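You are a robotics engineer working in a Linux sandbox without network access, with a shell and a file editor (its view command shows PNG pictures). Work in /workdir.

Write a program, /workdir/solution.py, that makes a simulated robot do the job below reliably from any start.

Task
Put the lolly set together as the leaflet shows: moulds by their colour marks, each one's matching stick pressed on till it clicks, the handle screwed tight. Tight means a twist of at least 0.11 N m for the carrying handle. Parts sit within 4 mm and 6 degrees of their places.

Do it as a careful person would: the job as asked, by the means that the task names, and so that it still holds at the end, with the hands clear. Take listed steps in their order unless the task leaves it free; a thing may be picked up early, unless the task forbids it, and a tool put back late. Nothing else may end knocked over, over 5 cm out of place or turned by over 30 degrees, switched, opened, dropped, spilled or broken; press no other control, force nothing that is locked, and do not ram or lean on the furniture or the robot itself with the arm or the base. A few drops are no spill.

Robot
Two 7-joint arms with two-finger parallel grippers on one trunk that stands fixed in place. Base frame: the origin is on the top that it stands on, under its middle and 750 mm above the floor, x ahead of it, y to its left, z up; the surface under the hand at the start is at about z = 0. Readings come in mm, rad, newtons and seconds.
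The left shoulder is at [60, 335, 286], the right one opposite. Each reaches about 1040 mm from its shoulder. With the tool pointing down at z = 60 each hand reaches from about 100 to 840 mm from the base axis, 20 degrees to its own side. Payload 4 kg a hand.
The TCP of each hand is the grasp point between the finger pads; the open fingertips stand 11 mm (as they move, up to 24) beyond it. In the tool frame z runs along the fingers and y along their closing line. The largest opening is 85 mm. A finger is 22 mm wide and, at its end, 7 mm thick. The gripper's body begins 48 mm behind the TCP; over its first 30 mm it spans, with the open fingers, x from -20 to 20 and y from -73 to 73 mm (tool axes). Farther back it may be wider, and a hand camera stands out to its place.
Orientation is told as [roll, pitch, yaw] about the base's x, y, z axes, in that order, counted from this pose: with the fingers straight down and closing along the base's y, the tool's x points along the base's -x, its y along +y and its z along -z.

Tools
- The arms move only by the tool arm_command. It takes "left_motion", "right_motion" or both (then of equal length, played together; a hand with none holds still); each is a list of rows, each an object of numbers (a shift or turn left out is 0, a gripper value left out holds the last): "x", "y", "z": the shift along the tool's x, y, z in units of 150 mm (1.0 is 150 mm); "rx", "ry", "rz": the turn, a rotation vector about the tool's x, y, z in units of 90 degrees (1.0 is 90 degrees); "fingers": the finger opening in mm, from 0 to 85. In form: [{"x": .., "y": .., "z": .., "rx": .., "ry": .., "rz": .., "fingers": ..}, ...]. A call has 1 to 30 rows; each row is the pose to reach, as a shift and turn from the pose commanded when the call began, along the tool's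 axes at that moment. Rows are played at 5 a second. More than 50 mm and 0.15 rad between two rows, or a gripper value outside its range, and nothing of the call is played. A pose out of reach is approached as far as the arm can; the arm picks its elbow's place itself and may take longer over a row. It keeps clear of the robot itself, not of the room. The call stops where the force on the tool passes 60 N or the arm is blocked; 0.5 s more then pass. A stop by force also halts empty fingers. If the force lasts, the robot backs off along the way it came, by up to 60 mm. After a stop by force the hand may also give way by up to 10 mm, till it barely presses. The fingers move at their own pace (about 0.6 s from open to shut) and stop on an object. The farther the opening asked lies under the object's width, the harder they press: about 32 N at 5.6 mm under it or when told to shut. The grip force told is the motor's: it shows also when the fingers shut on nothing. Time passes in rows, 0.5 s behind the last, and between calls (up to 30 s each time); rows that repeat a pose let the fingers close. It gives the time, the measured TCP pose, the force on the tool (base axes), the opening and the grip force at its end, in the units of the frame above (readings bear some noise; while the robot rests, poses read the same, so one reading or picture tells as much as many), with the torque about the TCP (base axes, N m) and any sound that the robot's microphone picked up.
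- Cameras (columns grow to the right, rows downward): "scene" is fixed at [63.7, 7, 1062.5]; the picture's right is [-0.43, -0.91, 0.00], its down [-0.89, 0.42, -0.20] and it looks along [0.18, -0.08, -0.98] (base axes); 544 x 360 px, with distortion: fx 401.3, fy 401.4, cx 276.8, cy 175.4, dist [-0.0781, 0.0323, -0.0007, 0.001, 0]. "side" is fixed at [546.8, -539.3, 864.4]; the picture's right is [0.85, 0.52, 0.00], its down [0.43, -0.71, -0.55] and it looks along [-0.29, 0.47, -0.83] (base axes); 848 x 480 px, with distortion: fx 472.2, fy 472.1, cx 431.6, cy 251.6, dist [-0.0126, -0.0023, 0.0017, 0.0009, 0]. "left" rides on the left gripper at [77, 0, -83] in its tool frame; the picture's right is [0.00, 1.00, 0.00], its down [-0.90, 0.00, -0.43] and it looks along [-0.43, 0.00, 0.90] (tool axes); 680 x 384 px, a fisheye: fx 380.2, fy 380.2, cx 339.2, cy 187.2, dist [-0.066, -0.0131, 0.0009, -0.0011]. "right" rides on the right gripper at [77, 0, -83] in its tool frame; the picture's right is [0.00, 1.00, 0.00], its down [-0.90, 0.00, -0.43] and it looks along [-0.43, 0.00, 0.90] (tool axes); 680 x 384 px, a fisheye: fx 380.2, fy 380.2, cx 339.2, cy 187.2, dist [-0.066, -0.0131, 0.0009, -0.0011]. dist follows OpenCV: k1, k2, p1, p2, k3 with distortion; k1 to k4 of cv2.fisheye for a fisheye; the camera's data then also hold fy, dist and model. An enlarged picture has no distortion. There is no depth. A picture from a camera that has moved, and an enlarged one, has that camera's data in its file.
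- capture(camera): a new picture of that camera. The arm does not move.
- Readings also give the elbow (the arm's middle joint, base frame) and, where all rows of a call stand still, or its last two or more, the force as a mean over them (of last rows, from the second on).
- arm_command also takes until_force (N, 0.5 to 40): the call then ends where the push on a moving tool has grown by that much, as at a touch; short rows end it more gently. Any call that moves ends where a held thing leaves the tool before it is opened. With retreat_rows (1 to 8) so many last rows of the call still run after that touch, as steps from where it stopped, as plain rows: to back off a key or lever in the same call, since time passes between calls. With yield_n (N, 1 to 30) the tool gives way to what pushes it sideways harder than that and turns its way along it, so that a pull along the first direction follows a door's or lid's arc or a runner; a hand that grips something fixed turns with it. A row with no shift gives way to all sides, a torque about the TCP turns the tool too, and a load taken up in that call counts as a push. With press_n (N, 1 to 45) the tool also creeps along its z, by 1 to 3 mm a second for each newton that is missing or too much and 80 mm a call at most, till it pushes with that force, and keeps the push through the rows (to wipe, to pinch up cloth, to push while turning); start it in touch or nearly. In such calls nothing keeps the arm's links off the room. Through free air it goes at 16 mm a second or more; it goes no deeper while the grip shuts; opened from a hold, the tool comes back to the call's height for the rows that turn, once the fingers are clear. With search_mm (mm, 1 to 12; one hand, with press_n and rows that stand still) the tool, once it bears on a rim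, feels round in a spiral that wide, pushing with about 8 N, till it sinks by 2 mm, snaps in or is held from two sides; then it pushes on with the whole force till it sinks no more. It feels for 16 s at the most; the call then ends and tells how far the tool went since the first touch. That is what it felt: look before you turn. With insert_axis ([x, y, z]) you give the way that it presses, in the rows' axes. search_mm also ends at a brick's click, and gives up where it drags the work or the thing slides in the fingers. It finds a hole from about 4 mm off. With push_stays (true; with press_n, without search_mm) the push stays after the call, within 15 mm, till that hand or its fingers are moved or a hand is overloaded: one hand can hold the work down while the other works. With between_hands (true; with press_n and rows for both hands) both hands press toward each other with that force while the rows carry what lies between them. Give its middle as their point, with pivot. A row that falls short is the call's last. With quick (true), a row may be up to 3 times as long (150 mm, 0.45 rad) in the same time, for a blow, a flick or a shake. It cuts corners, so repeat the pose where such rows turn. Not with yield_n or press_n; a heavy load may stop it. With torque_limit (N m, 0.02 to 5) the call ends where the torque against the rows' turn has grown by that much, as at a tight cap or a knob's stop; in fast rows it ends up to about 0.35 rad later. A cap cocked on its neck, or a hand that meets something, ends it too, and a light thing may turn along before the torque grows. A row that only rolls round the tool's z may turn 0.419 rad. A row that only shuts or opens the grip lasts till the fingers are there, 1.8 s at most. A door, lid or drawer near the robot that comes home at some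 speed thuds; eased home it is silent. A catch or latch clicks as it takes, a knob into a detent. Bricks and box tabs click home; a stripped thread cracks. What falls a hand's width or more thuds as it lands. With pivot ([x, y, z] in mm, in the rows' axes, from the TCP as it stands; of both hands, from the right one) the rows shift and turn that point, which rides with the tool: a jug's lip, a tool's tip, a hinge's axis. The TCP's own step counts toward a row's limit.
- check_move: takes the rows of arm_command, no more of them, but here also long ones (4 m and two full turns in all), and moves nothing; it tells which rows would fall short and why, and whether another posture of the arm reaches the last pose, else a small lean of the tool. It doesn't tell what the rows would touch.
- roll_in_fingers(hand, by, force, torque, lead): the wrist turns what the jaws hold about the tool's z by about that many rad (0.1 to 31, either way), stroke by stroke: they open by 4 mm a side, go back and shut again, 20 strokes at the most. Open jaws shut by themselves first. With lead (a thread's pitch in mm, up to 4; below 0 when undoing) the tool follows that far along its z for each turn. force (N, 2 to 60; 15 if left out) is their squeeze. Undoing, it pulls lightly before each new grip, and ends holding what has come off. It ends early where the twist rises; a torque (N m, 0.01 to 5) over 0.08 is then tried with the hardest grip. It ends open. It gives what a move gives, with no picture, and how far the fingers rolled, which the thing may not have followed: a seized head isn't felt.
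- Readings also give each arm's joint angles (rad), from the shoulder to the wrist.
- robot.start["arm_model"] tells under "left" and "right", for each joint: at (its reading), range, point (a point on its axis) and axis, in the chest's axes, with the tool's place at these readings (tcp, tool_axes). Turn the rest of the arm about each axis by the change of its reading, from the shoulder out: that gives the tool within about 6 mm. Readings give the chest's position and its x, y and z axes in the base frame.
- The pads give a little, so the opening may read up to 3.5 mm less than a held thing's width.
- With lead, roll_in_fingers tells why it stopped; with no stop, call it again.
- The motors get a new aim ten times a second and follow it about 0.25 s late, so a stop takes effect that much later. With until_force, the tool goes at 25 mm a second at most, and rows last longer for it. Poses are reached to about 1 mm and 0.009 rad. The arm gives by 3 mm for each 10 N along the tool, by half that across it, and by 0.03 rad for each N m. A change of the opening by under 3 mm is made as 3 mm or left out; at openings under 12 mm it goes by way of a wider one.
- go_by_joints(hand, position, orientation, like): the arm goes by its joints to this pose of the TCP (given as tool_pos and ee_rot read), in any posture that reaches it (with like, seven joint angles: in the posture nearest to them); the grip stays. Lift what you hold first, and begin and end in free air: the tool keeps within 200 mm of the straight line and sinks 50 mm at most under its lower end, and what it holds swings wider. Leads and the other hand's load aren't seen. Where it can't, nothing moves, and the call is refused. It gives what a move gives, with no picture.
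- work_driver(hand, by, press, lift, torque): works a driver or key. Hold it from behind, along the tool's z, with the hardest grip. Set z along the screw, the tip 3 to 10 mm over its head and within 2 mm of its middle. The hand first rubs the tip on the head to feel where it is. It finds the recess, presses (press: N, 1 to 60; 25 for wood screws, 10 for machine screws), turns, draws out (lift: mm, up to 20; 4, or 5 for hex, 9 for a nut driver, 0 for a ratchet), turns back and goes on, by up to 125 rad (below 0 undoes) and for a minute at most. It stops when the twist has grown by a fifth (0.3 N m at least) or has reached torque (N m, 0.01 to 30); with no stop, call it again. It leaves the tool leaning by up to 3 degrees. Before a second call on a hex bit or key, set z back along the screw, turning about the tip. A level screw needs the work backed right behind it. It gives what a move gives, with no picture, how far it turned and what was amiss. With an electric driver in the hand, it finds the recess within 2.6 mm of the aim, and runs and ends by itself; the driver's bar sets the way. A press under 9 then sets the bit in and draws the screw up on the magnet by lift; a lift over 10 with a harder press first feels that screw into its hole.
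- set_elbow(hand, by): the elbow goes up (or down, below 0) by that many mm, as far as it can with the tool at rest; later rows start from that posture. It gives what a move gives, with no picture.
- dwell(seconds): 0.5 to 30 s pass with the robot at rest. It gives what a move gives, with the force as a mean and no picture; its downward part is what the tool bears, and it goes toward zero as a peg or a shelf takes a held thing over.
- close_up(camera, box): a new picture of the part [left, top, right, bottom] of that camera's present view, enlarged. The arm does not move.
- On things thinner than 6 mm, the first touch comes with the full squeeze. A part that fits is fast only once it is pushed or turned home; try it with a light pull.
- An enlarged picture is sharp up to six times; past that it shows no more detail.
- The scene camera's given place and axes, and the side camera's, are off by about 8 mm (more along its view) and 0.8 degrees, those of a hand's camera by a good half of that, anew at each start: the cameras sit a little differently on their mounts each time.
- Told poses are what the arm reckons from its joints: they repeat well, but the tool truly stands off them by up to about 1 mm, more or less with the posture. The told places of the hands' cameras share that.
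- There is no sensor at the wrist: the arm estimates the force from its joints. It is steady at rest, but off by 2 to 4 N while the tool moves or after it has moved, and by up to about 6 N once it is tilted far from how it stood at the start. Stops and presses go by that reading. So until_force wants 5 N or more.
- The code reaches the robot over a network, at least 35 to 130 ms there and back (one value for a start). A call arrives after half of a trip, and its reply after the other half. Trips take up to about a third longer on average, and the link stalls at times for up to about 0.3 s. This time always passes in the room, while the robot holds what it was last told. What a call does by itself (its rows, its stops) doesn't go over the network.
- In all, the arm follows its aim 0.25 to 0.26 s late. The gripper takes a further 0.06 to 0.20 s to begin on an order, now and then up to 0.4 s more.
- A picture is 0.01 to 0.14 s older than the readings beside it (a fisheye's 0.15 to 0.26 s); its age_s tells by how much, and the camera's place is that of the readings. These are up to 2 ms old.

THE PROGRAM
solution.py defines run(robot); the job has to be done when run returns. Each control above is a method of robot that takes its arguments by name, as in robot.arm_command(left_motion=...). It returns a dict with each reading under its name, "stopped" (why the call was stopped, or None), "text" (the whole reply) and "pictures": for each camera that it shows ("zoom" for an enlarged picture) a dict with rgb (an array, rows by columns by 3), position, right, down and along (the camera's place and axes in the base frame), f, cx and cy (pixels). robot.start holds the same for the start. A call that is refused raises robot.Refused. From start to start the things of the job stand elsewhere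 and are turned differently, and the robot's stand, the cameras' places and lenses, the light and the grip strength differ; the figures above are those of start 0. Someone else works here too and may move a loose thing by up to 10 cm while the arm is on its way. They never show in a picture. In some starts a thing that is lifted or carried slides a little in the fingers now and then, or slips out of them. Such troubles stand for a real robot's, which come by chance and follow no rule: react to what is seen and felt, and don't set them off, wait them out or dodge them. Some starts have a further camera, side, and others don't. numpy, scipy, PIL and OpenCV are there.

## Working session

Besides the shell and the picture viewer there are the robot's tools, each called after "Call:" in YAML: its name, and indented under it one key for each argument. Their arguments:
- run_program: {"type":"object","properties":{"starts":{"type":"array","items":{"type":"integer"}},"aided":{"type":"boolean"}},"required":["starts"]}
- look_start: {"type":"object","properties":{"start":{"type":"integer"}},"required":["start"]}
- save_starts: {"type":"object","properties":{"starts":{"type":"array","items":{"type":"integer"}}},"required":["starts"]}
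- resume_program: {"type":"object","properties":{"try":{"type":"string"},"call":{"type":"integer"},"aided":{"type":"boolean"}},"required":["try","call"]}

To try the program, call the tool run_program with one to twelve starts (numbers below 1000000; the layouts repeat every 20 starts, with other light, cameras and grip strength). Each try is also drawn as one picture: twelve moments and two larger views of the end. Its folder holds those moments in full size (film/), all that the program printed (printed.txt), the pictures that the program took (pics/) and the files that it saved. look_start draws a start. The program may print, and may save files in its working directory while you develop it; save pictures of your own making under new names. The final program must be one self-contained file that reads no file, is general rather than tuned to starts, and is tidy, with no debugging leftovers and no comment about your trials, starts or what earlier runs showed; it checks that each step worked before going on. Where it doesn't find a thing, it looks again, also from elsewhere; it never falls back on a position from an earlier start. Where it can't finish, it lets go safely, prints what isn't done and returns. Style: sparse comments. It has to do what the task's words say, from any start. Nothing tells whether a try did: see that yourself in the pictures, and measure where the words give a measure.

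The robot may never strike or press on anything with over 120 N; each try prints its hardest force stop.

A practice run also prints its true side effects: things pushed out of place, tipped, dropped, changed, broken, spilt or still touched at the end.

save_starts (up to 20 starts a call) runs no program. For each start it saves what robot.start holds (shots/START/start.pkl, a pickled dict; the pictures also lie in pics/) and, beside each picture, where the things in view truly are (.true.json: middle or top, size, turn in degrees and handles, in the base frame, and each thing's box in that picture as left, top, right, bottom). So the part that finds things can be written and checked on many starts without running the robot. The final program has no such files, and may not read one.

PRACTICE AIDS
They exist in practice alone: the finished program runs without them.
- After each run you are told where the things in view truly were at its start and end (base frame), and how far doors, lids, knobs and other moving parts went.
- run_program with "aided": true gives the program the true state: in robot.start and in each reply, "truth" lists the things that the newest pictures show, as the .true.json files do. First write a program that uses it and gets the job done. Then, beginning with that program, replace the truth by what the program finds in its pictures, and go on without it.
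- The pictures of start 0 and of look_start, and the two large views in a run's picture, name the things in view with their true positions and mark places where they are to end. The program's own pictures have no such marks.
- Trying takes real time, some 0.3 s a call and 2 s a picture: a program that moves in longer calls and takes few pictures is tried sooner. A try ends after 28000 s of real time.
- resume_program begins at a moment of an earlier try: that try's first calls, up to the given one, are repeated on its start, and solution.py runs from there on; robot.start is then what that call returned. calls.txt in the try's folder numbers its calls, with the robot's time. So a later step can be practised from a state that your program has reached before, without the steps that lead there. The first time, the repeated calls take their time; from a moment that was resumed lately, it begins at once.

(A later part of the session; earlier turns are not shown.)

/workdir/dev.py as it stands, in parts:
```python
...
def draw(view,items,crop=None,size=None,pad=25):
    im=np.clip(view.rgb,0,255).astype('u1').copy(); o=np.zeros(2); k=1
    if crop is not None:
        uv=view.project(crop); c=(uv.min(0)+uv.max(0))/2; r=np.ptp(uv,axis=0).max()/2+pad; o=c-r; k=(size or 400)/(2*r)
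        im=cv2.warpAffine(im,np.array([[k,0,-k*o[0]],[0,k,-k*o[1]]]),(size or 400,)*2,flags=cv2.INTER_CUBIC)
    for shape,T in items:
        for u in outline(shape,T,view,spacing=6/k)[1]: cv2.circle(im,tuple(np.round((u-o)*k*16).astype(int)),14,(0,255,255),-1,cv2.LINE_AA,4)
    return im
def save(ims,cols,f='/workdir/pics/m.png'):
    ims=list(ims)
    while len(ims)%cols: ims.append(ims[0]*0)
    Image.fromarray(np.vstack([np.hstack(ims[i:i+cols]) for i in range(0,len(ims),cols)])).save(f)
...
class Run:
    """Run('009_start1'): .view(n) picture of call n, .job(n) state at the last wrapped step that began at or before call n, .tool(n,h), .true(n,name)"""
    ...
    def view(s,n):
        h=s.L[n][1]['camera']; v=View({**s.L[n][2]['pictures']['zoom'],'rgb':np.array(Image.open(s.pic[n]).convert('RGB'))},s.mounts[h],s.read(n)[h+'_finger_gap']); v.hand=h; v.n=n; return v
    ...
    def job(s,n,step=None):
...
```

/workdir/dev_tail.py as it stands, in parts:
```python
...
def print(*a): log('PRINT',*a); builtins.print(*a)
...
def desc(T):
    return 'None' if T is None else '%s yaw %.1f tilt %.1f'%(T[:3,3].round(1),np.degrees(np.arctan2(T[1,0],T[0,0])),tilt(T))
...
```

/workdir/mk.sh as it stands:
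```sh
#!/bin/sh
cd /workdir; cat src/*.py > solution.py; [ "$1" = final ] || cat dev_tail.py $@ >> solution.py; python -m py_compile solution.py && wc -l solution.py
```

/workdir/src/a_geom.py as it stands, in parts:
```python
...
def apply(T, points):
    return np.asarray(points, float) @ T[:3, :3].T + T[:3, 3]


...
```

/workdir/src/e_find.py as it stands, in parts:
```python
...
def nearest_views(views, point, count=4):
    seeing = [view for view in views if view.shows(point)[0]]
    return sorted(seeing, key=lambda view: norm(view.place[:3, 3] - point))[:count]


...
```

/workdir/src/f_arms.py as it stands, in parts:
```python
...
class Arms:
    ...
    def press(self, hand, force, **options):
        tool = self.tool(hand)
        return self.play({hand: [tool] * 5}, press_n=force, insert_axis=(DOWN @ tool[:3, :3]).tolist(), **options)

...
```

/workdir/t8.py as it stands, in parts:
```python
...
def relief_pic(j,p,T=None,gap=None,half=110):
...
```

```bash
cd /workdir && grep -n 'PRINT\|==\|show\|look_in_hand False' runs/010_start5/log.txt | cut -c1-200 | head -70; ./lg 010_start5 '== red stick' 100
```

```text
58:== yellow mould
82:== orange mould
92:PRINT a part slipped out of the fingers
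95:== orange mould
124:== red mould
145:== purple mould
168:== blue mould
185:PRINT a part slipped out of the fingers
188:== blue mould
218:== green mould
239:== yellow stick
265:== orange stick
291:== red stick
302:PRINT a part slipped out of the fingers
304:== red stick
351:PRINT arm_command was refused: row 1 steps farther than a row can; nothing moved
352:== red stick
357:PRINT the red stick is no longer where it was
358:== red stick
362:PRINT the arm was stopped: stopped in row 7 (left hand): the arm was blocked (arm near the robot's body); the commanded pose is now the measured one
363:== purple stick
366:PRINT the arm was stopped: stopped in row 1 (left hand): the arm was blocked (arm near the robot's body); the commanded pose is now the measured one
367:== purple stick
370:PRINT the arm was stopped: stopped in row 1 (left hand): the arm was blocked (arm near the robot's body); the commanded pose is now the measured one
371:== purple stick
374:PRINT the arm was stopped: stopped in row 1 (left hand): the arm was blocked (arm near the robot's body); the commanded pose is now the measured one
375:== purple stick
378:PRINT the arm was stopped: stopped in row 1 (left hand): the arm was blocked (arm near the robot's body); the commanded pose is now the measured one
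379:== blue stick
382:PRINT the arm was stopped: stopped in row 1 (left hand): the arm was blocked (arm near the robot's body); the commanded pose is now the measured one
383:== blue stick
401:   show   q0.95 [348.4  70.1 243.6] yaw -0.3 tilt 20.0 d[-1.9  0.5  1.1] r[-0.1  0.1  0.1] TRUE [348.0, 71.0, 245.0] yaw 180.0 tilt 20 
420:== green stick
446:== handle
460:   show   q0.97 [353.9 -70.5 267.7] yaw 0.7 tilt 80.3 d[ 0.2 -0.6 -0.1] r[-0.1  0.6 -0.1] TRUE [354.0, -71.0, 268.0] yaw 14.0 tilt 80 
479:   show   q0.93 [343.4  66.8 215.6] yaw 0.3 tilt 5.6 d[-1.3 -0.2  2.8] r[-2.9  5.  -0. ] TRUE [343.0, 67.0, 215.0] yaw 1.0 tilt 6 
502:PRINT Not done: red stick, purple stick
== red stick
 grip 0.8 left w7+26 lean20 z19 final1
#205 t416 left_=19 [274.6, 123.8, 285.5] F[-1, -2, -1] g32.8/0 
#206 t420 left_=19 [219.3, 241.2, 172] F[1, -1, -1] g32.8/0 
 look_at 3.3 q0.95 [219.3 243.3 74.6] yaw 89.5 tilt 0 TRUE [220, 243, 75] yaw -90 tilt 0 
#208 t421 left_=2 [219.4, 239.1, 156.6] F[0, -1, 1] g32.8/0 
#209 t424 left_=11 until=7 [219.3, 239.1, 115.2] F[-1, -2, 0] g32.8/0 
#210 t426 left_=2 [219.3, 239.1, 115.2] F[-1, -2, 0] g8/35 
#211 t428 left_=9 [219.3, 239.3, 190.1] F[0, -1, -1] g8/34 
#212 t432 left_=17 [264.1, 173.9, 284.5] F[-1, 0, 0] g0/29 STOP 14: the held thing left the tool heard: thud
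PRINT a part slipped out of the fingers
#213 t433 left_=2 [264.2, 173.6, 284.5] F[-1, -1, 0] g8/0 
== red stick
#214 t436 left_=13 [236.1, 87.3, 309.2] F[-1, -2, 1] g85.3/0 
#216 t439 left_=13 [258.3, 178, 303.8] F[-2, -2, 0] g85.3/0 
#218 t443 left_=13 [341.1, 223.7, 308.6] F[1, -1, 0] g85.3/0 
 track_stand True q0.95 [297.5 -9.1 -0. ] yaw -7.3 tilt 0 TRUE [299, -9, 35] yaw -97 tilt 0 
 search red stick q0.26 None 
#220 t447 left_=10 right=10 [271.2, 499.4, 432.3] F[-2, -1, 0] g85.3/0 [271.7, -59.3, 433.3] F[0, -1, -1] g85.3/0 
#223 t449 left_=5 right=5 [371.8, 389.2, 433.3] F[-1, -2, -1] g85.3/0 [372.1, -170.2, 432.9] F[-1, 0, 0] g85.3/0 
#226 t451 left_=5 right=5 [272.1, 280.2, 432.8] F[-1, -1, -1] g85.3/0 [272.3, -280.3, 431.7] F[0, 1, 0] g85.3/0 
#229 t453 left_=5 right=5 [372.8, 170.2, 433.6] F[-1, -1, 1] g85.3/0 [372.1, -391, 432.6] F[-1, 0, 0] g85.3/0 
#232 t455 left_=5 right=5 [271.5, 60.4, 432.8] F[-1, 0, 0] g85.3/0 [271.6, -499.3, 432.9] F[0, -1, 0] g85.3/0 
#235 t457 left_=5 right=5 [404.8, 85.2, 396.5] F[-2, -2, 0] g85.3/0 [404.2, -474.8, 396.9] F[-2, -2, -1] g85.3/0 
#238 t459 left_=4 right=4 [404.3, 215.1, 396.1] F[0, -1, 0] g85.3/0 [404.2, -345.2, 397.2] F[0, -3, 0] g85.3/0 
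#241 t460 left_=4 right=4 [403.4, 344.9, 397.4] F[-1, -2, 1] g85.3/0 [404.7, -214.9, 396.3] F[-1, -4, -2] g85.3/0 
#244 t462 left_=4 right=4 [404.3, 475.2, 396.9] F[-2, -1, 0] g85.3/0 [404, -85.1, 397.2] F[1, -2, -1] g85.3/0 
 track_stand True q0.93 [299.3 -8.3 -0. ] yaw -7 tilt 0 TRUE [299, -9, 35] yaw -97 tilt 0 
 search handle q0.49 [ 425.4 -140.6 15.6] yaw 76.9 tilt 79.4 cpu8
 search green stick q0.42 [ 225.2 -400.6 72.7] yaw 93.1 tilt 0 
 search blue stick q0.44 [220.1 388.7 73.5] yaw 89.2 tilt 0 
 search purple stick q0.50 [ 218.3 -256.5 72.8] yaw 93.1 tilt 0 
 search red stick q0.38 [ 59.6 262.3 17.8] yaw 93.9 tilt 103.5 cpu5
 take_stock q0.38 [299.3 -8.3 -0. ] yaw -7 tilt 0 TRUE [299, -9, 35] yaw -97 tilt 0 cpu41
 grip 6.1 left w12+26 lean47 z-35 final0
#247 t495 right=9 [379.2, -400.5, 329.9] F[-1, 1, 0] g85.3/0 
#248 t502 left_=16 [190.3, 355.6, 333.1] F[-2, -1, 2] g38/0 left hand out of reach, approached as far as the arm can: row 15 (row 15: the arm would meet the robot's body; short by 18 mm and 
#249 arm_command REFUSED row 1 steps farther than a row can; nothing moved
PRINT arm_command was refused: row 1 steps farther than a row can; nothing moved
== red stick
 grip 6.1 left w12+26 lean47 z-35 final0
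#250 t504 left_=17 [184.6, 352.5, 331] F[0, -2, 1] g38/0 left hand out of reach, approached as far as the arm can: row 1 (row 1: the arm would meet the robot's body; short by 11 mm and 0.087
 look_at EXC q0.11 None TRUE [62, 258, 18] yaw 94 tilt 105 
PRINT the red stick is no longer where it was
== red stick
#252 t505 left_=20 [185.8, 352.7, 332.3] F[5, 0, 1] g84.4/0 left hand out of reach, approached as far as the arm can: row 1 (row 1: the arm would meet the robot's body; short by 12 mm and 0.
#254 t508 left_=15 [162.7, 326.5, 325.2] F[0, -2, 0] g85.3/0 STOP 7: the arm was blocked (arm near the robot's body) stops so far: 1
PRINT the arm was stopped: 7: the arm was blocked (arm near the robot's body); the commanded pose is now the measured one
== purple stick
 grip 1.3 right w7+26 lean20 z19 final1
#255 t509 left_=12 [162.8, 326.4, 325.3] F[0, -2, 0] g85.3/0 STOP 1: the arm was blocked (arm near the robot's body) stops so far: 2
PRINT the arm was stopped: 1: the arm was blocked (arm near the robot's body); the commanded pose is now the measured one
== purple stick
 grip 1.3 right w7+26 lean20 z19 final1
#256 t510 left_=12 [162.8, 326.4, 325.3] F[0, -2, 0] g85.3/0 STOP 1: the arm was blocked (arm near the robot's body) stops so far: 3
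PRINT the arm was stopped: 1: the arm was blocked (arm near the robot's body); the commanded pose is now the measured one
== purple stick
 grip 1.3 right w7+26 lean20 z19 final1
#257 t511 left_=12 [162.8, 326.5, 325.3] F[0, -2, 0] g85.3/0 STOP 1: the arm was blocked (arm near the robot's body) stops so far: 4
PRINT the arm was stopped: 1: the arm was blocked (arm near the robot's body); the commanded pose is now the measured one
== purple stick
 grip 1.3 right w7+26 lean20 z19 final1
#258 t512 left_=12 [162.8, 326.5, 325.3] F[0, -2, 0] g85.3/0 STOP 1: the arm was blocked (arm near the robot's body) stops so far: 5
PRINT the arm was stopped: 1: the arm was blocked (arm near the robot's body); the commanded pose is now the measured one
== blue stick
 grip 1.8 left w7+26 lean20 z19 final1
#259 t512 left_=16 [162.8, 326.4, 325.2] F[0, -2, 0] g44.7/0 STOP 1: the arm was blocked (arm near the robot's body) stops so far: 6
PRINT the arm was stopped: 1: the arm was blocked (arm near the robot's body); the commanded pose is now the measured one
== blue stick
 grip 1.8 left w7+26 lean20 z19 final1
#260 t517 left_=16 [220.2, 393.5, 173.6] F[0, -2, -1] g33.2/0 stops so far: 6
 look_at 1.7 q0.88 [220.6 388.1 74.9] yaw 89.6 tilt 0 TRUE [220, 387, 75] yaw -90 tilt 0 
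#262 t518 left_=2 [220.2, 391.6, 156.9] F[0, -3, 2] g33.2/0 stops so far: 6
#263 t522 left_=11 until=7 [220.9, 392.5, 115.7] F[0, -3, 1] g33.2/0 stops so far: 6
#264 t523 left_=2 [221.2, 392.2, 115.6] F[-1, -2, 1] g8/35 stops so far: 6
#265 t526 left_=9 [220.3, 392.4, 190] F[-1, 0, 0] g8/35 stops so far: 6
```

```bash
cd /workdir && ls runs/010_start5 runs/010_start5/film; grep -h 'left the tool' runs/0{08,09,10}*/log.txt | cut -c1-170; grep -n '#24[89]\|#25[02]' runs/010_start5/log.txt | cut -c1-700
```

```text
runs/010_start5:
calls.txt
film
film.png
log.txt
pics
printed.txt
rec.pkl
solution.py
state.pkl

runs/010_start5/film:
00_0s.png
01_26s.png
02_56s.png
03_108s.png
04_144s.png
05_184s.png
06_249s.png
07_313s.png
08_388s.png
09_495s.png
10_615s.png
11_786s.png
#51 t101 left_=9 [367.9, 408.7, 154.0] F[0, 0, -1] g0.0/23 STOP stopped in row 6 (left hand): the held thing left the tool 
#153 t317 right=20 [219.8, -311.3, 260.7] F[-1, -2, 1] g0.0/23 STOP stopped in row 3 (right hand): the held thing left the tool 
#67 t138 right=9 [344.1, -426.4, 157.2] F[-2, 0, 0] g0.0/19 STOP stopped in row 7 (right hand): the held thing left the tool 
#131 t261 right=16 until=8 [266.4, -5.5, 121.8] F[-1, 0, 2] g0.0/26 STOP stopped in row 8 (right hand): the held thing left the tool 
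#212 t432 left_=17 [264.1, 173.9, 284.5] F[-1, 0, 0] g0.0/29 STOP stopped in row 14 (left hand): the held thing left the tool heard: thud
349:#248 t502 left_=16 [190.3, 355.6, 333.1] F[-2, -1, 2] g38.0/0  left hand out of reach, approached as far as the arm can: row 15 (row 15: the arm would meet the robot's body; short by 18.0 mm and 0.122 rad)
350:#249 arm_command REFUSED row 1 steps farther than a row can; nothing moved
354:#250 t504 left_=17 [184.6, 352.5, 331.0] F[0, -2, 1] g38.0/0  left hand out of reach, approached as far as the arm can: row 1 (row 1: the arm would meet the robot's body; short by 11.0 mm and 0.087 rad)
359:#252 t505 left_=20 [185.8, 352.7, 332.3] F[5, 0, 1] g84.4/0  left hand out of reach, approached as far as the arm can: row 1 (row 1: the arm would meet the robot's body; short by 12.0 mm and 0.087 rad)
```

View /workdir/start0/pics/000_side.png

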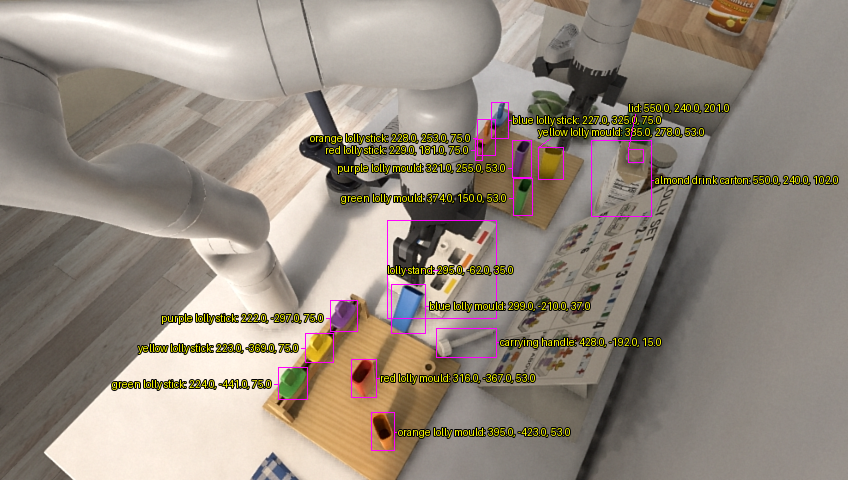

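```bash
cd /workdir && ./mk.sh
```

```text
1396 solution.py
```

Call:
run_program:
  starts: [6,7,8,9,11,13,15,18]
  aided: true

```text
start 6: the program ran to its end; ended at 705 s after 296 calls; force stops 0; side effects: none; picture: runs/011_start6/film.png
truly, at the start (base frame, mm): lolly stand middle [286.0, -116.0, 35.0], turned -76.0 degrees; red lolly mould middle [316.0, -428.0, 53.0], turned -90.0 degrees; orange lolly mould middle [284.0, -613.0, 14.0], turned 173.0 degrees; yellow lolly mould middle [319.0, 340.0, 53.0], turned -136.0 degrees; green lolly mould middle [273.0, 72.0, 43.0], turned -62.0 degrees; blue lolly mould middle [340.0, -364.0, 53.0], turned 102.0 degrees; purple lolly mould middle [325.0, 223.0, 53.0], turned -91.0 degrees; red lolly stick middle [230.0, 153.0, 75.0], turned -91.0 degrees; orange lolly stick middle [232.0, 225.0, 75.0], turned -91.0 degrees; yellow lolly stick middle [223.0, -427.0, 75.0], turned -90.0 degrees; green lolly stick middle [222.0, -499.0, 75.0], turned -90.0 degrees; blue lolly stick middle [233.0, 297.0, 75.0], turned -91.0 degrees; purple lolly stick middle [223.0, -355.0, 75.0], turned -90.0 degrees; carrying handle middle [538.0, -402.0, 11.0], turned -65.0 degrees; lid middle [550.0, 190.0, 201.0], turned -78.0 degrees; banana middle [570.0, -660.0, 25.0], turned -65.0 degrees
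truly, at the end (base frame, mm): lolly stand middle [286.0, -116.0, 35.0], turned -76.0 degrees; red lolly mould middle [302.0, -43.0, 51.0], turned 103.0 degrees; orange lolly mould middle [318.0, -109.0, 51.0], turned -77.0 degrees; yellow lolly mould middle [333.0, -174.0, 51.0], turned 104.0 degrees; green lolly mould middle [239.0, -57.0, 51.0], turned -76.0 degrees; blue lolly mould middle [256.0, -124.0, 51.0], turned -76.0 degrees; purple lolly mould middle [271.0, -189.0, 51.0], turned -76.0 degrees; red lolly stick middle [302.0, -44.0, 86.0], turned -76.0 degrees; orange lolly stick middle [318.0, -109.0, 86.0], turned -77.0 degrees; yellow lolly stick middle [333.0, -174.0, 86.0], turned 104.0 degrees; green lolly stick middle [238.0, -57.0, 86.0], turned 104.0 degrees; blue lolly stick middle [256.0, -125.0, 86.0], turned 104.0 degrees; purple lolly stick middle [271.0, -189.0, 86.0], turned 103.0 degrees; carrying handle middle [286.0, -116.0, 122.0], turned 18.0 degrees; lid middle [550.0, 190.0, 201.0], turned -78.0 degrees; lid middle [600.0, 330.0, 109.0], turned -82.0 degrees
The lolly set is put together.

start 7: the program ran to its end; ended at 692 s after 288 calls; force stops 0; side effects: none; picture: runs/011_start7/film.png
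truly, at the start (base frame, mm): lolly stand middle [295.0, 0.0, 35.0], turned -90.0 degrees; red lolly mould middle [316.0, -327.0, 53.0], turned -91.0 degrees; orange lolly mould middle [377.0, -347.0, 53.0], turned 75.0 degrees; yellow lolly mould middle [340.0, 400.0, 53.0], turned -128.0 degrees; green lolly mould middle [282.0, 144.0, 43.0], turned -3.0 degrees; blue lolly mould middle [287.0, -154.0, 43.0], turned 90.0 degrees; purple lolly mould middle [306.0, 314.0, 53.0], turned -84.0 degrees; red lolly stick middle [221.0, 232.0, 75.0], turned -84.0 degrees; orange lolly stick middle [214.0, 304.0, 75.0], turned -84.0 degrees; yellow lolly stick middle [223.0, -326.0, 75.0], turned -91.0 degrees; green lolly stick middle [222.0, -398.0, 75.0], turned -91.0 degrees; blue lolly stick middle [206.0, 376.0, 75.0], turned -84.0 degrees; purple lolly stick middle [224.0, -254.0, 75.0], turned -91.0 degrees; carrying handle middle [400.0, -199.0, 16.0], turned 144.0 degrees; lid middle [550.0, 290.0, 201.0], turned -78.0 degrees; almond drink carton middle [550.0, 290.0, 102.0], turned -78.0 degrees
truly, at the end (base frame, mm): lolly stand middle [295.0, 0.0, 35.0], turned -90.0 degrees; red lolly mould middle [327.0, 67.0, 51.0], turned 90.0 degrees; orange lolly mould middle [327.0, 0.0, 51.0], turned -90.0 degrees; yellow lolly mould middle [326.0, -67.0, 51.0], turned 90.0 degrees; green lolly mould middle [262.0, 67.0, 51.0], turned -90.0 degrees; blue lolly mould middle [263.0, 0.0, 51.0], turned 90.0 degrees; purple lolly mould middle [263.0, -68.0, 51.0], turned -90.0 degrees; red lolly stick middle [327.0, 68.0, 86.0], turned -90.0 degrees; orange lolly stick middle [327.0, 0.0, 86.0], turned 90.0 degrees; yellow lolly stick middle [326.0, -68.0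, 86.0], turned 90.0 degrees; green lolly stick middle [262.0, 67.0, 86.0], turned 89.0 degrees; blue lolly stick middle [263.0, 0.0, 86.0], turned -90.0 degrees; purple lolly stick middle [263.0, -68.0, 86.0], turned -90.0 degrees; carrying handle middle [295.0, 0.0, 122.0], turned -116.0 degrees; lid middle [550.0, 290.0, 201.0], turned -78.0 degrees; almond drink carton middle [550.0, 290.0, 102.0], turned -78.0 degrees
The lolly set is put together.

start 8: the program ran to its end; ended at 582 s after 210 calls; force stops 0; side effects: lolly stick yellow is still touched; picture: runs/011_start8/film.png
truly, at the start (base frame, mm): lolly stand middle [297.0, -105.0, 35.0], turned -62.0 degrees; red lolly mould middle [309.0, -415.0, 53.0], turned -93.0 degrees; orange lolly mould middle [392.0, -618.0, 13.0], turned -175.0 degrees; yellow lolly mould middle [242.0, 389.0, 11.0], turned 0.0 degrees; green lolly mould middle [363.0, 174.0, 53.0], turned 57.0 degrees; blue lolly mould middle [332.0, -270.0, 43.0], turned 142.0 degrees; purple lolly mould middle [308.0, 211.0, 53.0], turned -90.0 degrees; red lolly stick middle [215.0, 139.0, 75.0], turned -90.0 degrees; orange lolly stick middle [215.0, 211.0, 75.0], turned -90.0 degrees; yellow lolly stick middle [216.0, -411.0, 75.0], turned -93.0 degrees; green lolly stick middle [213.0, -483.0, 75.0], turned -93.0 degrees; blue lolly stick middle [215.0, 283.0, 75.0], turned -90.0 degrees; purple lolly stick middle [220.0, -339.0, 75.0], turned -93.0 degrees; carrying handle middle [431.0, -361.0, 21.0], turned -92.0 degrees; lid middle [550.0, 190.0, 201.0], turned -78.0 degrees; almond drink carton middle [550.0, 190.0, 102.0], turned -78.0 degrees
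truly, at the end (base frame, mm): lolly stand middle [296.0, -106.0, 35.0], turned -63.0 degrees; red lolly mould middle [293.0, -31.0, 51.0], turned -62.0 degrees; orange lolly mould middle [325.0, -92.0, 51.0], turned -63.0 degrees; yellow lolly mould middle [242.0, 389.0, 11.0], turned 0.0 degrees; green lolly mould middle [236.0, -60.0, 51.0], turned -63.0 degrees; blue lolly mould middle [267.0, -120.0, 51.0], turned -63.0 degrees; purple lolly mould middle [298.0, -181.0, 51.0], turned -63.0 degrees; red lolly stick middle [215.0, 139.0, 75.0], turned -90.0 degrees; orange lolly stick middle [215.0, 211.0, 75.0], turned -90.0 degrees; yellow lolly stick middle [392.0, -400.0, 289.0], turned 0.0 degrees; green lolly stick middle [213.0, -483.0, 75.0], turned -93.0 degrees; blue lolly stick middle [215.0, 283.0, 75.0], turned -90.0 degrees; purple lolly stick middle [220.0, -339.0, 75.0], turned -93.0 degrees; carrying handle middle [431.0, -361.0, 21.0], turned -92.0 degrees; lid middle [550.0, 190.0, 201.0], turned -78.0 degrees; lid middle [600.0, 330.0, 109.0], turned -82.0 degrees
there is no room to grip the yellow mould
there is no room to grip the yellow mould
there is no room to grip the yellow mould
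there is no room to grip the yellow mould
the yellow stick did not click
the yellow stick did not click
the yellow stick did not click
the yellow stick did not click
Not done: yellow mould, yellow stick, orange stick, red stick, purple stick, blue stick, green stick, handle

start 9: the program ran to its end; ended at 776 s after 320 calls; force stops 0; side effects: none; picture: runs/011_start9/film.png
truly, at the start (base frame, mm): lolly stand middle [280.0, -12.0, 35.0], turned -76.0 degrees; red lolly mould middle [308.0, -333.0, 53.0], turned -93.0 degrees; orange lolly mould middle [357.0, -425.0, 53.0], turned -104.0 degrees; yellow lolly mould middle [276.0, 427.0, 53.0], turned -44.0 degrees; green lolly mould middle [369.0, 168.0, 43.0], turned -80.0 degrees; blue lolly mould middle [282.0, -228.0, 53.0], turned 97.0 degrees; purple lolly mould middle [308.0, 314.0, 53.0], turned -87.0 degrees; red lolly stick middle [218.0, 237.0, 75.0], turned -87.0 degrees; orange lolly stick middle [215.0, 309.0, 75.0], turned -87.0 degrees; yellow lolly stick middle [215.0, -329.0, 75.0], turned -93.0 degrees; green lolly stick middle [211.0, -401.0, 75.0], turned -93.0 degrees; blue lolly stick middle [211.0, 381.0, 75.0], turned -87.0 degrees; purple lolly stick middle [218.0, -257.0, 75.0], turned -93.0 degrees; carrying handle middle [414.0, -262.0, 21.0], turned 108.0 degrees; lid middle [550.0, 290.0, 201.0], turned -78.0 degrees; almond drink carton middle [550.0, 290.0, 102.0], turned -78.0 degrees
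truly, at the end (base frame, mm): lolly stand middle [280.0, -12.0, 35.0], turned -76.0 degrees; red lolly mould middle [294.0, 62.0, 51.0], turned 104.0 degrees; orange lolly mould middle [311.0, -5.0, 51.0], turned 104.0 degrees; yellow lolly mould middle [329.0, -70.0, 51.0], turned -75.0 degrees; green lolly mould middle [232.0, 46.0, 51.0], turned -76.0 degrees; blue lolly mould middle [249.0, -19.0, 51.0], turned 104.0 degrees; purple lolly mould middle [266.0, -86.0, 51.0], turned -76.0 degrees; red lolly stick middle [294.0, 61.0, 86.0], turned -75.0 degrees; orange lolly stick middle [311.0, -5.0, 86.0], turned 104.0 degrees; yellow lolly stick middle [329.0, -70.0, 86.0], turned 105.0 degrees; green lolly stick middle [232.0, 46.0, 86.0], turned 105.0 degrees; blue lolly stick middle [249.0, -19.0, 86.0], turned 104.0 degrees; purple lolly stick middle [266.0, -85.0, 86.0], turned 105.0 degrees; carrying handle middle [280.0, -12.0, 122.0], turned -42.0 degrees; lid middle [550.0, 290.0, 201.0], turned -78.0 degrees; almond drink carton middle [550.0, 290.0, 102.0], turned -78.0 degrees
The lolly set is put together.

start 11: the program ran to its end; ended at 760 s after 312 calls; force stops 0; side effects: none; picture: runs/011_start11/film.png
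truly, at the start (base frame, mm): lolly stand middle [274.0, -71.0, 35.0], turned -100.0 degrees; red lolly mould middle [313.0, -365.0, 53.0], turned -90.0 degrees; orange lolly mould middle [342.0, -481.0, 53.0], turned 0.0 degrees; yellow lolly mould middle [398.0, 453.0, 18.0], turned -165.0 degrees; green lolly mould middle [368.0, 249.0, 53.0], turned -154.0 degrees; blue lolly mould middle [339.0, -186.0, 20.0], turned 76.0 degrees; purple lolly mould middle [317.0, 271.0, 53.0], turned -87.0 degrees; red lolly stick middle [227.0, 195.0, 75.0], turned -87.0 degrees; orange lolly stick middle [224.0, 267.0, 75.0], turned -87.0 degrees; yellow lolly stick middle [220.0, -365.0, 75.0], turned -90.0 degrees; green lolly stick middle [220.0, -437.0, 75.0], turned -90.0 degrees; blue lolly stick middle [221.0, 339.0, 75.0], turned -87.0 degrees; purple lolly stick middle [220.0, -293.0, 75.0], turned -90.0 degrees; carrying handle middle [433.0, -219.0, 16.0], turned 52.0 degrees; lid middle [550.0, 240.0, 201.0], turned -78.0 degrees; almond drink carton middle [550.0, 240.0, 102.0], turned -78.0 degrees
truly, at the end (base frame, mm): lolly stand middle [274.0, -71.0, 35.0], turned -100.0 degrees; red lolly mould middle [318.0, -9.0, 51.0], turned 80.0 degrees; orange lolly mould middle [307.0, -77.0, 51.0], turned 80.0 degrees; yellow lolly mould middle [293.0, -143.0, 51.0], turned 80.0 degrees; green lolly mould middle [255.0, 1.0, 51.0], turned 79.0 degrees; blue lolly mould middle [243.0, -65.0, 51.0], turned 80.0 degrees; purple lolly mould middle [230.0, -132.0, 51.0], turned 79.0 degrees; red lolly stick middle [318.0, -10.0, 86.0], turned 80.0 degrees; orange lolly stick middle [306.0, -77.0, 86.0], turned 80.0 degrees; yellow lolly stick middle [293.0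, -143.0, 86.0], turned 80.0 degrees; green lolly stick middle [255.0, 2.0, 86.0], turned 80.0 degrees; blue lolly stick middle [243.0, -65.0, 86.0], turned -100.0 degrees; purple lolly stick middle [231.0, -132.0, 86.0], turned -100.0 degrees; carrying handle middle [274.0, -71.0, 122.0], turned -155.0 degrees; lid middle [550.0, 240.0, 201.0], turned -78.0 degrees; lid middle [600.0, 380.0, 109.0], turned -82.0 degrees
The lolly set is put together.

start 13: the program ran to its end; ended at 802 s after 333 calls; force stops 0; side effects: none; picture: runs/011_start13/film.png
truly, at the start (base frame, mm): lolly stand middle [285.0, -19.0, 35.0], turned -89.0 degrees; red lolly mould middle [307.0, -330.0, 53.0], turned -84.0 degrees; orange lolly mould middle [345.0, -417.0, 53.0], turned 109.0 degrees; yellow lolly mould middle [282.0, 352.0, 53.0], turned 92.0 degrees; green lolly mould middle [266.0, 138.0, 11.0], turned 3.0 degrees; blue lolly mould middle [337.0, -226.0, 53.0], turned -174.0 degrees; purple lolly mould middle [320.0, 305.0, 53.0], turned -93.0 degrees; red lolly stick middle [223.0, 238.0, 75.0], turned -93.0 degrees; orange lolly stick middle [227.0, 310.0, 75.0], turned -93.0 degrees; yellow lolly stick middle [215.0, -340.0, 75.0], turned -84.0 degrees; green lolly stick middle [222.0, -411.0, 75.0], turned -84.0 degrees; blue lolly stick middle [231.0, 382.0, 75.0], turned -93.0 degrees; purple lolly stick middle [207.0, -268.0, 75.0], turned -84.0 degrees; carrying handle middle [421.0, -111.0, 11.0], turned 129.0 degrees; lid middle [550.0, 290.0, 201.0], turned -78.0 degrees; almond drink carton middle [550.0, 290.0, 102.0], turned -78.0 degrees
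truly, at the end (base frame, mm): lolly stand middle [285.0, -19.0, 35.0], turned -89.0 degrees; red lolly mould middle [316.0, 50.0, 51.0], turned -90.0 degrees; orange lolly mould middle [318.0, -18.0, 51.0], turned -89.0 degrees; yellow lolly mould middle [319.0, -87.0, 51.0], turned 91.0 degrees; green lolly mould middle [252.0, 49.0, 51.0], turned 91.0 degrees; blue lolly mould middle [253.0, -19.0, 51.0], turned -90.0 degrees; purple lolly mould middle [254.0, -86.0, 51.0], turned 90.0 degrees; red lolly stick middle [316.0, 49.0, 86.0], turned -90.0 degrees; orange lolly stick middle [534.0, 393.0, 22.0], turned 77.0 degrees; yellow lolly stick middle [319.0, -86.0, 86.0], turned -89.0 degrees; green lolly stick middle [252.0, 48.0, 87.0], turned 91.0 degrees; blue lolly stick middle [253.0, -20.0, 86.0], turned 90.0 degrees; purple lolly stick middle [254.0, -86.0, 86.0], turned -89.0 degrees; carrying handle middle [285.0, -19.0, 122.0], turned 67.0 degrees; lid middle [550.0, 290.0, 201.0], turned -78.0 degrees; almond drink carton middle [550.0, 290.0, 102.0], turned -78.0 degrees
a part slipped out of the fingers
there is no room to grip the orange stick
there is no room to grip the orange stick
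there is no room to grip the orange stick
Not done: orange stick

start 15: the program ran to its end; ended at 797 s after 302 calls; force stops 0; side effects: lolly stick green is still touched; picture: runs/011_start15/film.png
truly, at the start (base frame, mm): lolly stand middle [299.0, 1.0, 35.0], turned -103.0 degrees; red lolly mould middle [313.0, -315.0, 53.0], turned -90.0 degrees; orange lolly mould middle [407.0, -503.0, 11.0], turned 5.0 degrees; yellow lolly mould middle [396.0, 375.0, 53.0], turned -134.0 degrees; green lolly mould middle [315.0, 150.0, 11.0], turned -112.0 degrees; blue lolly mould middle [403.0, -192.0, 53.0], turned -1.0 degrees; purple lolly mould middle [317.0, 311.0, 53.0], turned -101.0 degrees; red lolly stick middle [212.0, 257.0, 75.0], turned -101.0 degrees; orange lolly stick middle [225.0, 328.0, 75.0], turned -101.0 degrees; yellow lolly stick middle [220.0, -315.0, 75.0], turned -90.0 degrees; green lolly stick middle [220.0, -387.0, 75.0], turned -90.0 degrees; blue lolly stick middle [238.0, 398.0, 75.0], turned -101.0 degrees; purple lolly stick middle [220.0, -243.0, 75.0], turned -90.0 degrees; carrying handle middle [460.0, -242.0, 17.0], turned 32.0 degrees; lid middle [550.0, 290.0, 201.0], turned -78.0 degrees; almond drink carton middle [550.0, 290.0, 102.0], turned -78.0 degrees
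truly, at the end (base frame, mm): lolly stand middle [302.0, 1.0, 35.0], turned -104.0 degrees; red lolly mould middle [350.0, 58.0, 51.0], turned -103.0 degrees; orange lolly mould middle [332.0, -6.0, 51.0], turned -104.0 degrees; yellow lolly mould middle [316.0, -72.0, 51.0], turned 76.0 degrees; green lolly mould middle [315.0, 150.0, 11.0], turned -112.0 degrees; blue lolly mould middle [271.0, 9.0, 51.0], turned 76.0 degrees; purple lolly mould middle [255.0, -56.0, 51.0], turned -104.0 degrees; red lolly stick middle [350.0, 59.0, 86.0], turned 76.0 degrees; orange lolly stick middle [332.0, -7.0, 86.0], turned -104.0 degrees; yellow lolly stick middle [316.0, -72.0, 86.0], turned -104.0 degrees; green lolly stick middle [390.0, -401.0, 290.0], turned 0.0 degrees; blue lolly stick middle [271.0, 8.0, 86.0], turned 76.0 degrees; purple lolly stick middle [255.0, -56.0, 86.0], turned -104.0 degrees; carrying handle middle [460.0, -242.0, 18.0], turned 32.0 degrees; lid middle [550.0, 290.0, 201.0], turned -78.0 degrees; almond drink carton middle [550.0, 290.0, 102.0], turned -78.0 degrees
a part slipped out of the fingers
the red mould did not go down into its place
there is no room to grip the green mould
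there is no room to grip the green mould
there is no room to grip the green mould
there is no room to grip the green mould
the green stick did not click
the green stick did not click
the green stick did not click
the green stick did not click
Not done: green mould, green stick, handle

start 18: the program ran to its end; ended at 679 s after 287 calls; force stops 0; side effects: none; picture: runs/011_start18/film.png
truly, at the start (base frame, mm): lolly stand middle [280.0, -31.0, 35.0], turned -95.0 degrees; red lolly mould middle [315.0, -374.0, 53.0], turned -93.0 degrees; orange lolly mould middle [389.0, -469.0, 53.0], turned -154.0 degrees; yellow lolly mould middle [330.0, 424.0, 21.0], turned 179.0 degrees; green lolly mould middle [338.0, 148.0, 53.0], turned -112.0 degrees; blue lolly mould middle [328.0, -231.0, 43.0], turned -74.0 degrees; purple lolly mould middle [314.0, 247.0, 53.0], turned -93.0 degrees; red lolly stick middle [218.0, 180.0, 75.0], turned -93.0 degrees; orange lolly stick middle [222.0, 252.0, 75.0], turned -93.0 degrees; yellow lolly stick middle [222.0, -370.0, 75.0], turned -93.0 degrees; green lolly stick middle [219.0, -442.0, 75.0], turned -93.0 degrees; blue lolly stick middle [225.0, 324.0, 75.0], turned -93.0 degrees; purple lolly stick middle [226.0, -298.0, 75.0], turned -93.0 degrees; carrying handle middle [460.0, -310.0, 16.0], turned 22.0 degrees; lid middle [550.0, 240.0, 201.0], turned -78.0 degrees; almond drink carton middle [550.0, 240.0, 102.0], turned -78.0 degrees
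truly, at the end (base frame, mm): lolly stand middle [280.0, -30.0, 35.0], turned -95.0 degrees; red lolly mould middle [318.0, 35.0, 51.0], turned 84.0 degrees; orange lolly mould middle [311.0, -34.0, 51.0], turned -96.0 degrees; yellow lolly mould middle [305.0, -101.0, 51.0], turned 85.0 degrees; green lolly mould middle [254.0, 40.0, 51.0], turned -96.0 degrees; blue lolly mould middle [249.0, -26.0, 51.0], turned -95.0 degrees; purple lolly mould middle [241.0, -95.0, 51.0], turned -96.0 degrees; red lolly stick middle [318.0, 34.0, 86.0], turned 84.0 degrees; orange lolly stick middle [311.0, -34.0, 86.0], turned -95.0 degrees; yellow lolly stick middle [305.0, -100.0, 86.0], turned 84.0 degrees; green lolly stick middle [254.0, 41.0, 86.0], turned 85.0 degrees; blue lolly stick middle [249.0, -27.0, 86.0], turned -96.0 degrees; purple lolly stick middle [241.0, -94.0, 86.0], turned -96.0 degrees; carrying handle middle [280.0, -30.0, 122.0], turned -149.0 degrees; lid middle [550.0, 240.0, 201.0], turned -78.0 degrees; lid middle [600.0, 380.0, 109.0], turned -82.0 degrees
The lolly set is put together.
```

```bash
cd /workdir
cat t8.py; grep -n 'PRINT\|grip \|==' runs/011_start8/log.txt | head -8; grep -n -B12 -A3 -m1 'left the tool' runs/011_start13/log.txt | cut -c1-160; grep -n -A22 -m1 'slipped' runs/011_start13/log.txt | grep pic | tr '\n' ' '; grep -n 'search orange stick\|  grip [0-9][0-9]' runs/011_start13/log.txt runs/011_start15/log.txt
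```

```text
from dev import *
def relief_pic(j,p,T=None,gap=None,half=110):
    R=j.relief(p); c=apply(p.pose,p.points).mean(0); k=500/(2*half)
    G=c+grid(np.linspace(half,-half,500),np.linspace(half,-half,500),[0.])[:,:,0]; H=R.heights[R.cells(G.reshape(-1,3))].reshape(500,500)
    im=cv2.applyColorMap(np.clip(np.sqrt(H/200)*255,0,255).astype('u1'),cv2.COLORMAP_TURBO)[...,::-1].copy()
    px=lambda P:np.round((half-(P-c)[:,1::-1])*k).astype(np.int32)
    for q in p.pieces(): cv2.polylines(im,[cv2.convexHull(px(q))],True,(255,255,255))
    if T is not None:
        for q in fingers(gap): cv2.polylines(im,[cv2.convexHull(px(apply(T,q)))],True,(255,0,255))
    return im
if __name__=='__main__':
    R=Run(sys.argv[1]); j=R.job(int(sys.argv[2]),'pick'); p=j.part; cost,h,g,op=choose_grip(p,p.pose,j.seats(p),j.relief(p)); print(p.name,cost,h,op,desc(p.pose),desc(p.pose@g.pose))
    vs=nearest_views([R.view(n) for n in list(R.pic)[:18]],p.last_seen,2)
    save([relief_pic(j,p,p.pose@g.pose,op)]+[draw(v,[(p.shape,p.pose)],apply(p.pose,p.points),500,50) for v in vs],3)
58:== yellow mould
59:   grip 31.0 left w43+26 lean34 z79 final0
60:PRINT there is no room to grip the yellow mould
61:== yellow mould
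62:   grip 31.0 left w43+26 lean34 z79 final0
63:PRINT there is no room to grip the yellow mould
64:== yellow mould
65:   grip 31.0 left w43+26 lean34 z79 final0
236-   sits  True q0.73 [317.7 -87.   86.1] yaw 90.7 tilt 0.3  TRUE [319.0, -86.0, 86.0] yaw -89.0 tilt 0 
237-== orange stick
238-   grip 3.6 left w7+26 lean30 z20 final1
239-#171 t360 right=20 [379.7, -400.2, 330.4] F[0, -1, 0] g24.0/0  
240-#172 t365 left_=21 [225.8, 304.3, 172.7] F[-2, 0, 0] g32.8/0  
241-#173 pic l
242-   look_at  2.8 q0.85 [225.6 309.8  75.4] yaw 86.6 tilt 0.0  TRUE [227.0, 310.0, 75.0] yaw -93.0 tilt 0 
243-#174 t367 left_=2 [224.7, 303.5, 158.1] F[-2, -1, 0] g32.8/0  
244-#175 t370 left_=11 until=7 [225.7, 304.3, 116.2] F[-1, -2, 0] g32.8/0  
245-#176 t372 left_=2 [225.7, 304.3, 116.2] F[-1, -2, 0] g8.0/29  
246-#177 t374 left_=9 [224.7, 303.4, 190.3] F[-1, -1, -2] g8.0/29  
247-#178 t379 left_=19 [272.2, 146.1, 285.7] F[-2, 0, 0] g8.0/29  
248:#179 t380 left_=18 [282.9, 103.7, 285.1] F[-1, 0, -1] g0.0/24 STOP stopped in row 5 (left hand): the held thing left the tool heard: thud
249-PRINT a part slipped out of the fingers
250-#180 t381 left_=2 [283.0, 103.6, 285.1] F[0, 0, 0] g8.0/0  
251-== orange stick
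253-#182 pic l 255-#184 pic l 257-#186 pic l 261-#188 pic l 262-#189 pic r 264-#191 pic l 265-#192 pic r 267-#194 pic l 268-#195 pic r 270-#197 pic l 271-#198 pic r runs/011_start13/log.txt:49:   search orange stick  q0.93 [226.2 310.5  73. ] yaw 85.9 tilt 0.0   
runs/011_start13/log.txt:259:   search orange stick  q0.95 None   
runs/011_start13/log.txt:293:   search orange stick  q0.36 [535.7 391.8  22.1] yaw 75.9 tilt 70.3   cpu5
runs/011_start13/log.txt:295:   grip 38.6 left w7+26 lean30 z21 final1
runs/011_start13/log.txt:298:   grip 38.6 left w7+26 lean30 z21 final1
runs/011_start13/log.txt:301:   grip 38.6 left w7+26 lean30 z21 final1
runs/011_start15/log.txt:49:   search orange stick  q0.41 [225.8 327.9  73.1] yaw 78.7 tilt 0.0   
runs/011_start15/log.txt:223:   grip 39.9 left w39+26 lean12 z34 final0
runs/011_start15/log.txt:227:   grip 39.9 left w39+26 lean12 z34 final0
runs/011_start15/log.txt:230:   grip 39.9 left w39+26 lean12 z34 final0
runs/011_start15/log.txt:233:   grip 39.9 left w39+26 lean12 z34 final0
```

```bash
cd /workdir && cat > t11.py <<'E'
from t8 import *
ims=[]
for run,name in (('011_start8','yellow mould'),('011_start15','green mould'),('011_start13','orange stick')):
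    R=Run(run); e=[e for e in R.S if e[1]=='pick' and e[2]==name][-1]; j=R.job(e[0],'pick'); p=j.by[name]
    print(run,e[0],desc(p.pose))
    ns=[n for n in R.pic if n<e[0]]; ns=ns[-18:] if 'stick' in name else ns[:18]
    vs=nearest_views([R.view(n) for n in ns],p.last_seen,2)
    ims+=[cv2.resize(relief_pic(j,p,half=160),(420,420))]+[draw(v,[(p.shape,p.pose)],apply(p.pose,p.points),420,110) for v in vs]
save(ims,3)
E
python t11.py
```

```text
011_start8 43 [242.8 346.8  12.3] yaw 178.3 tilt 87.0
011_start15 161 [276.8 166.4  10.2] yaw 67.6 tilt 87.7
011_start13 213 [534.1 385.4  24.5] yaw 75.9 tilt 70.3
```

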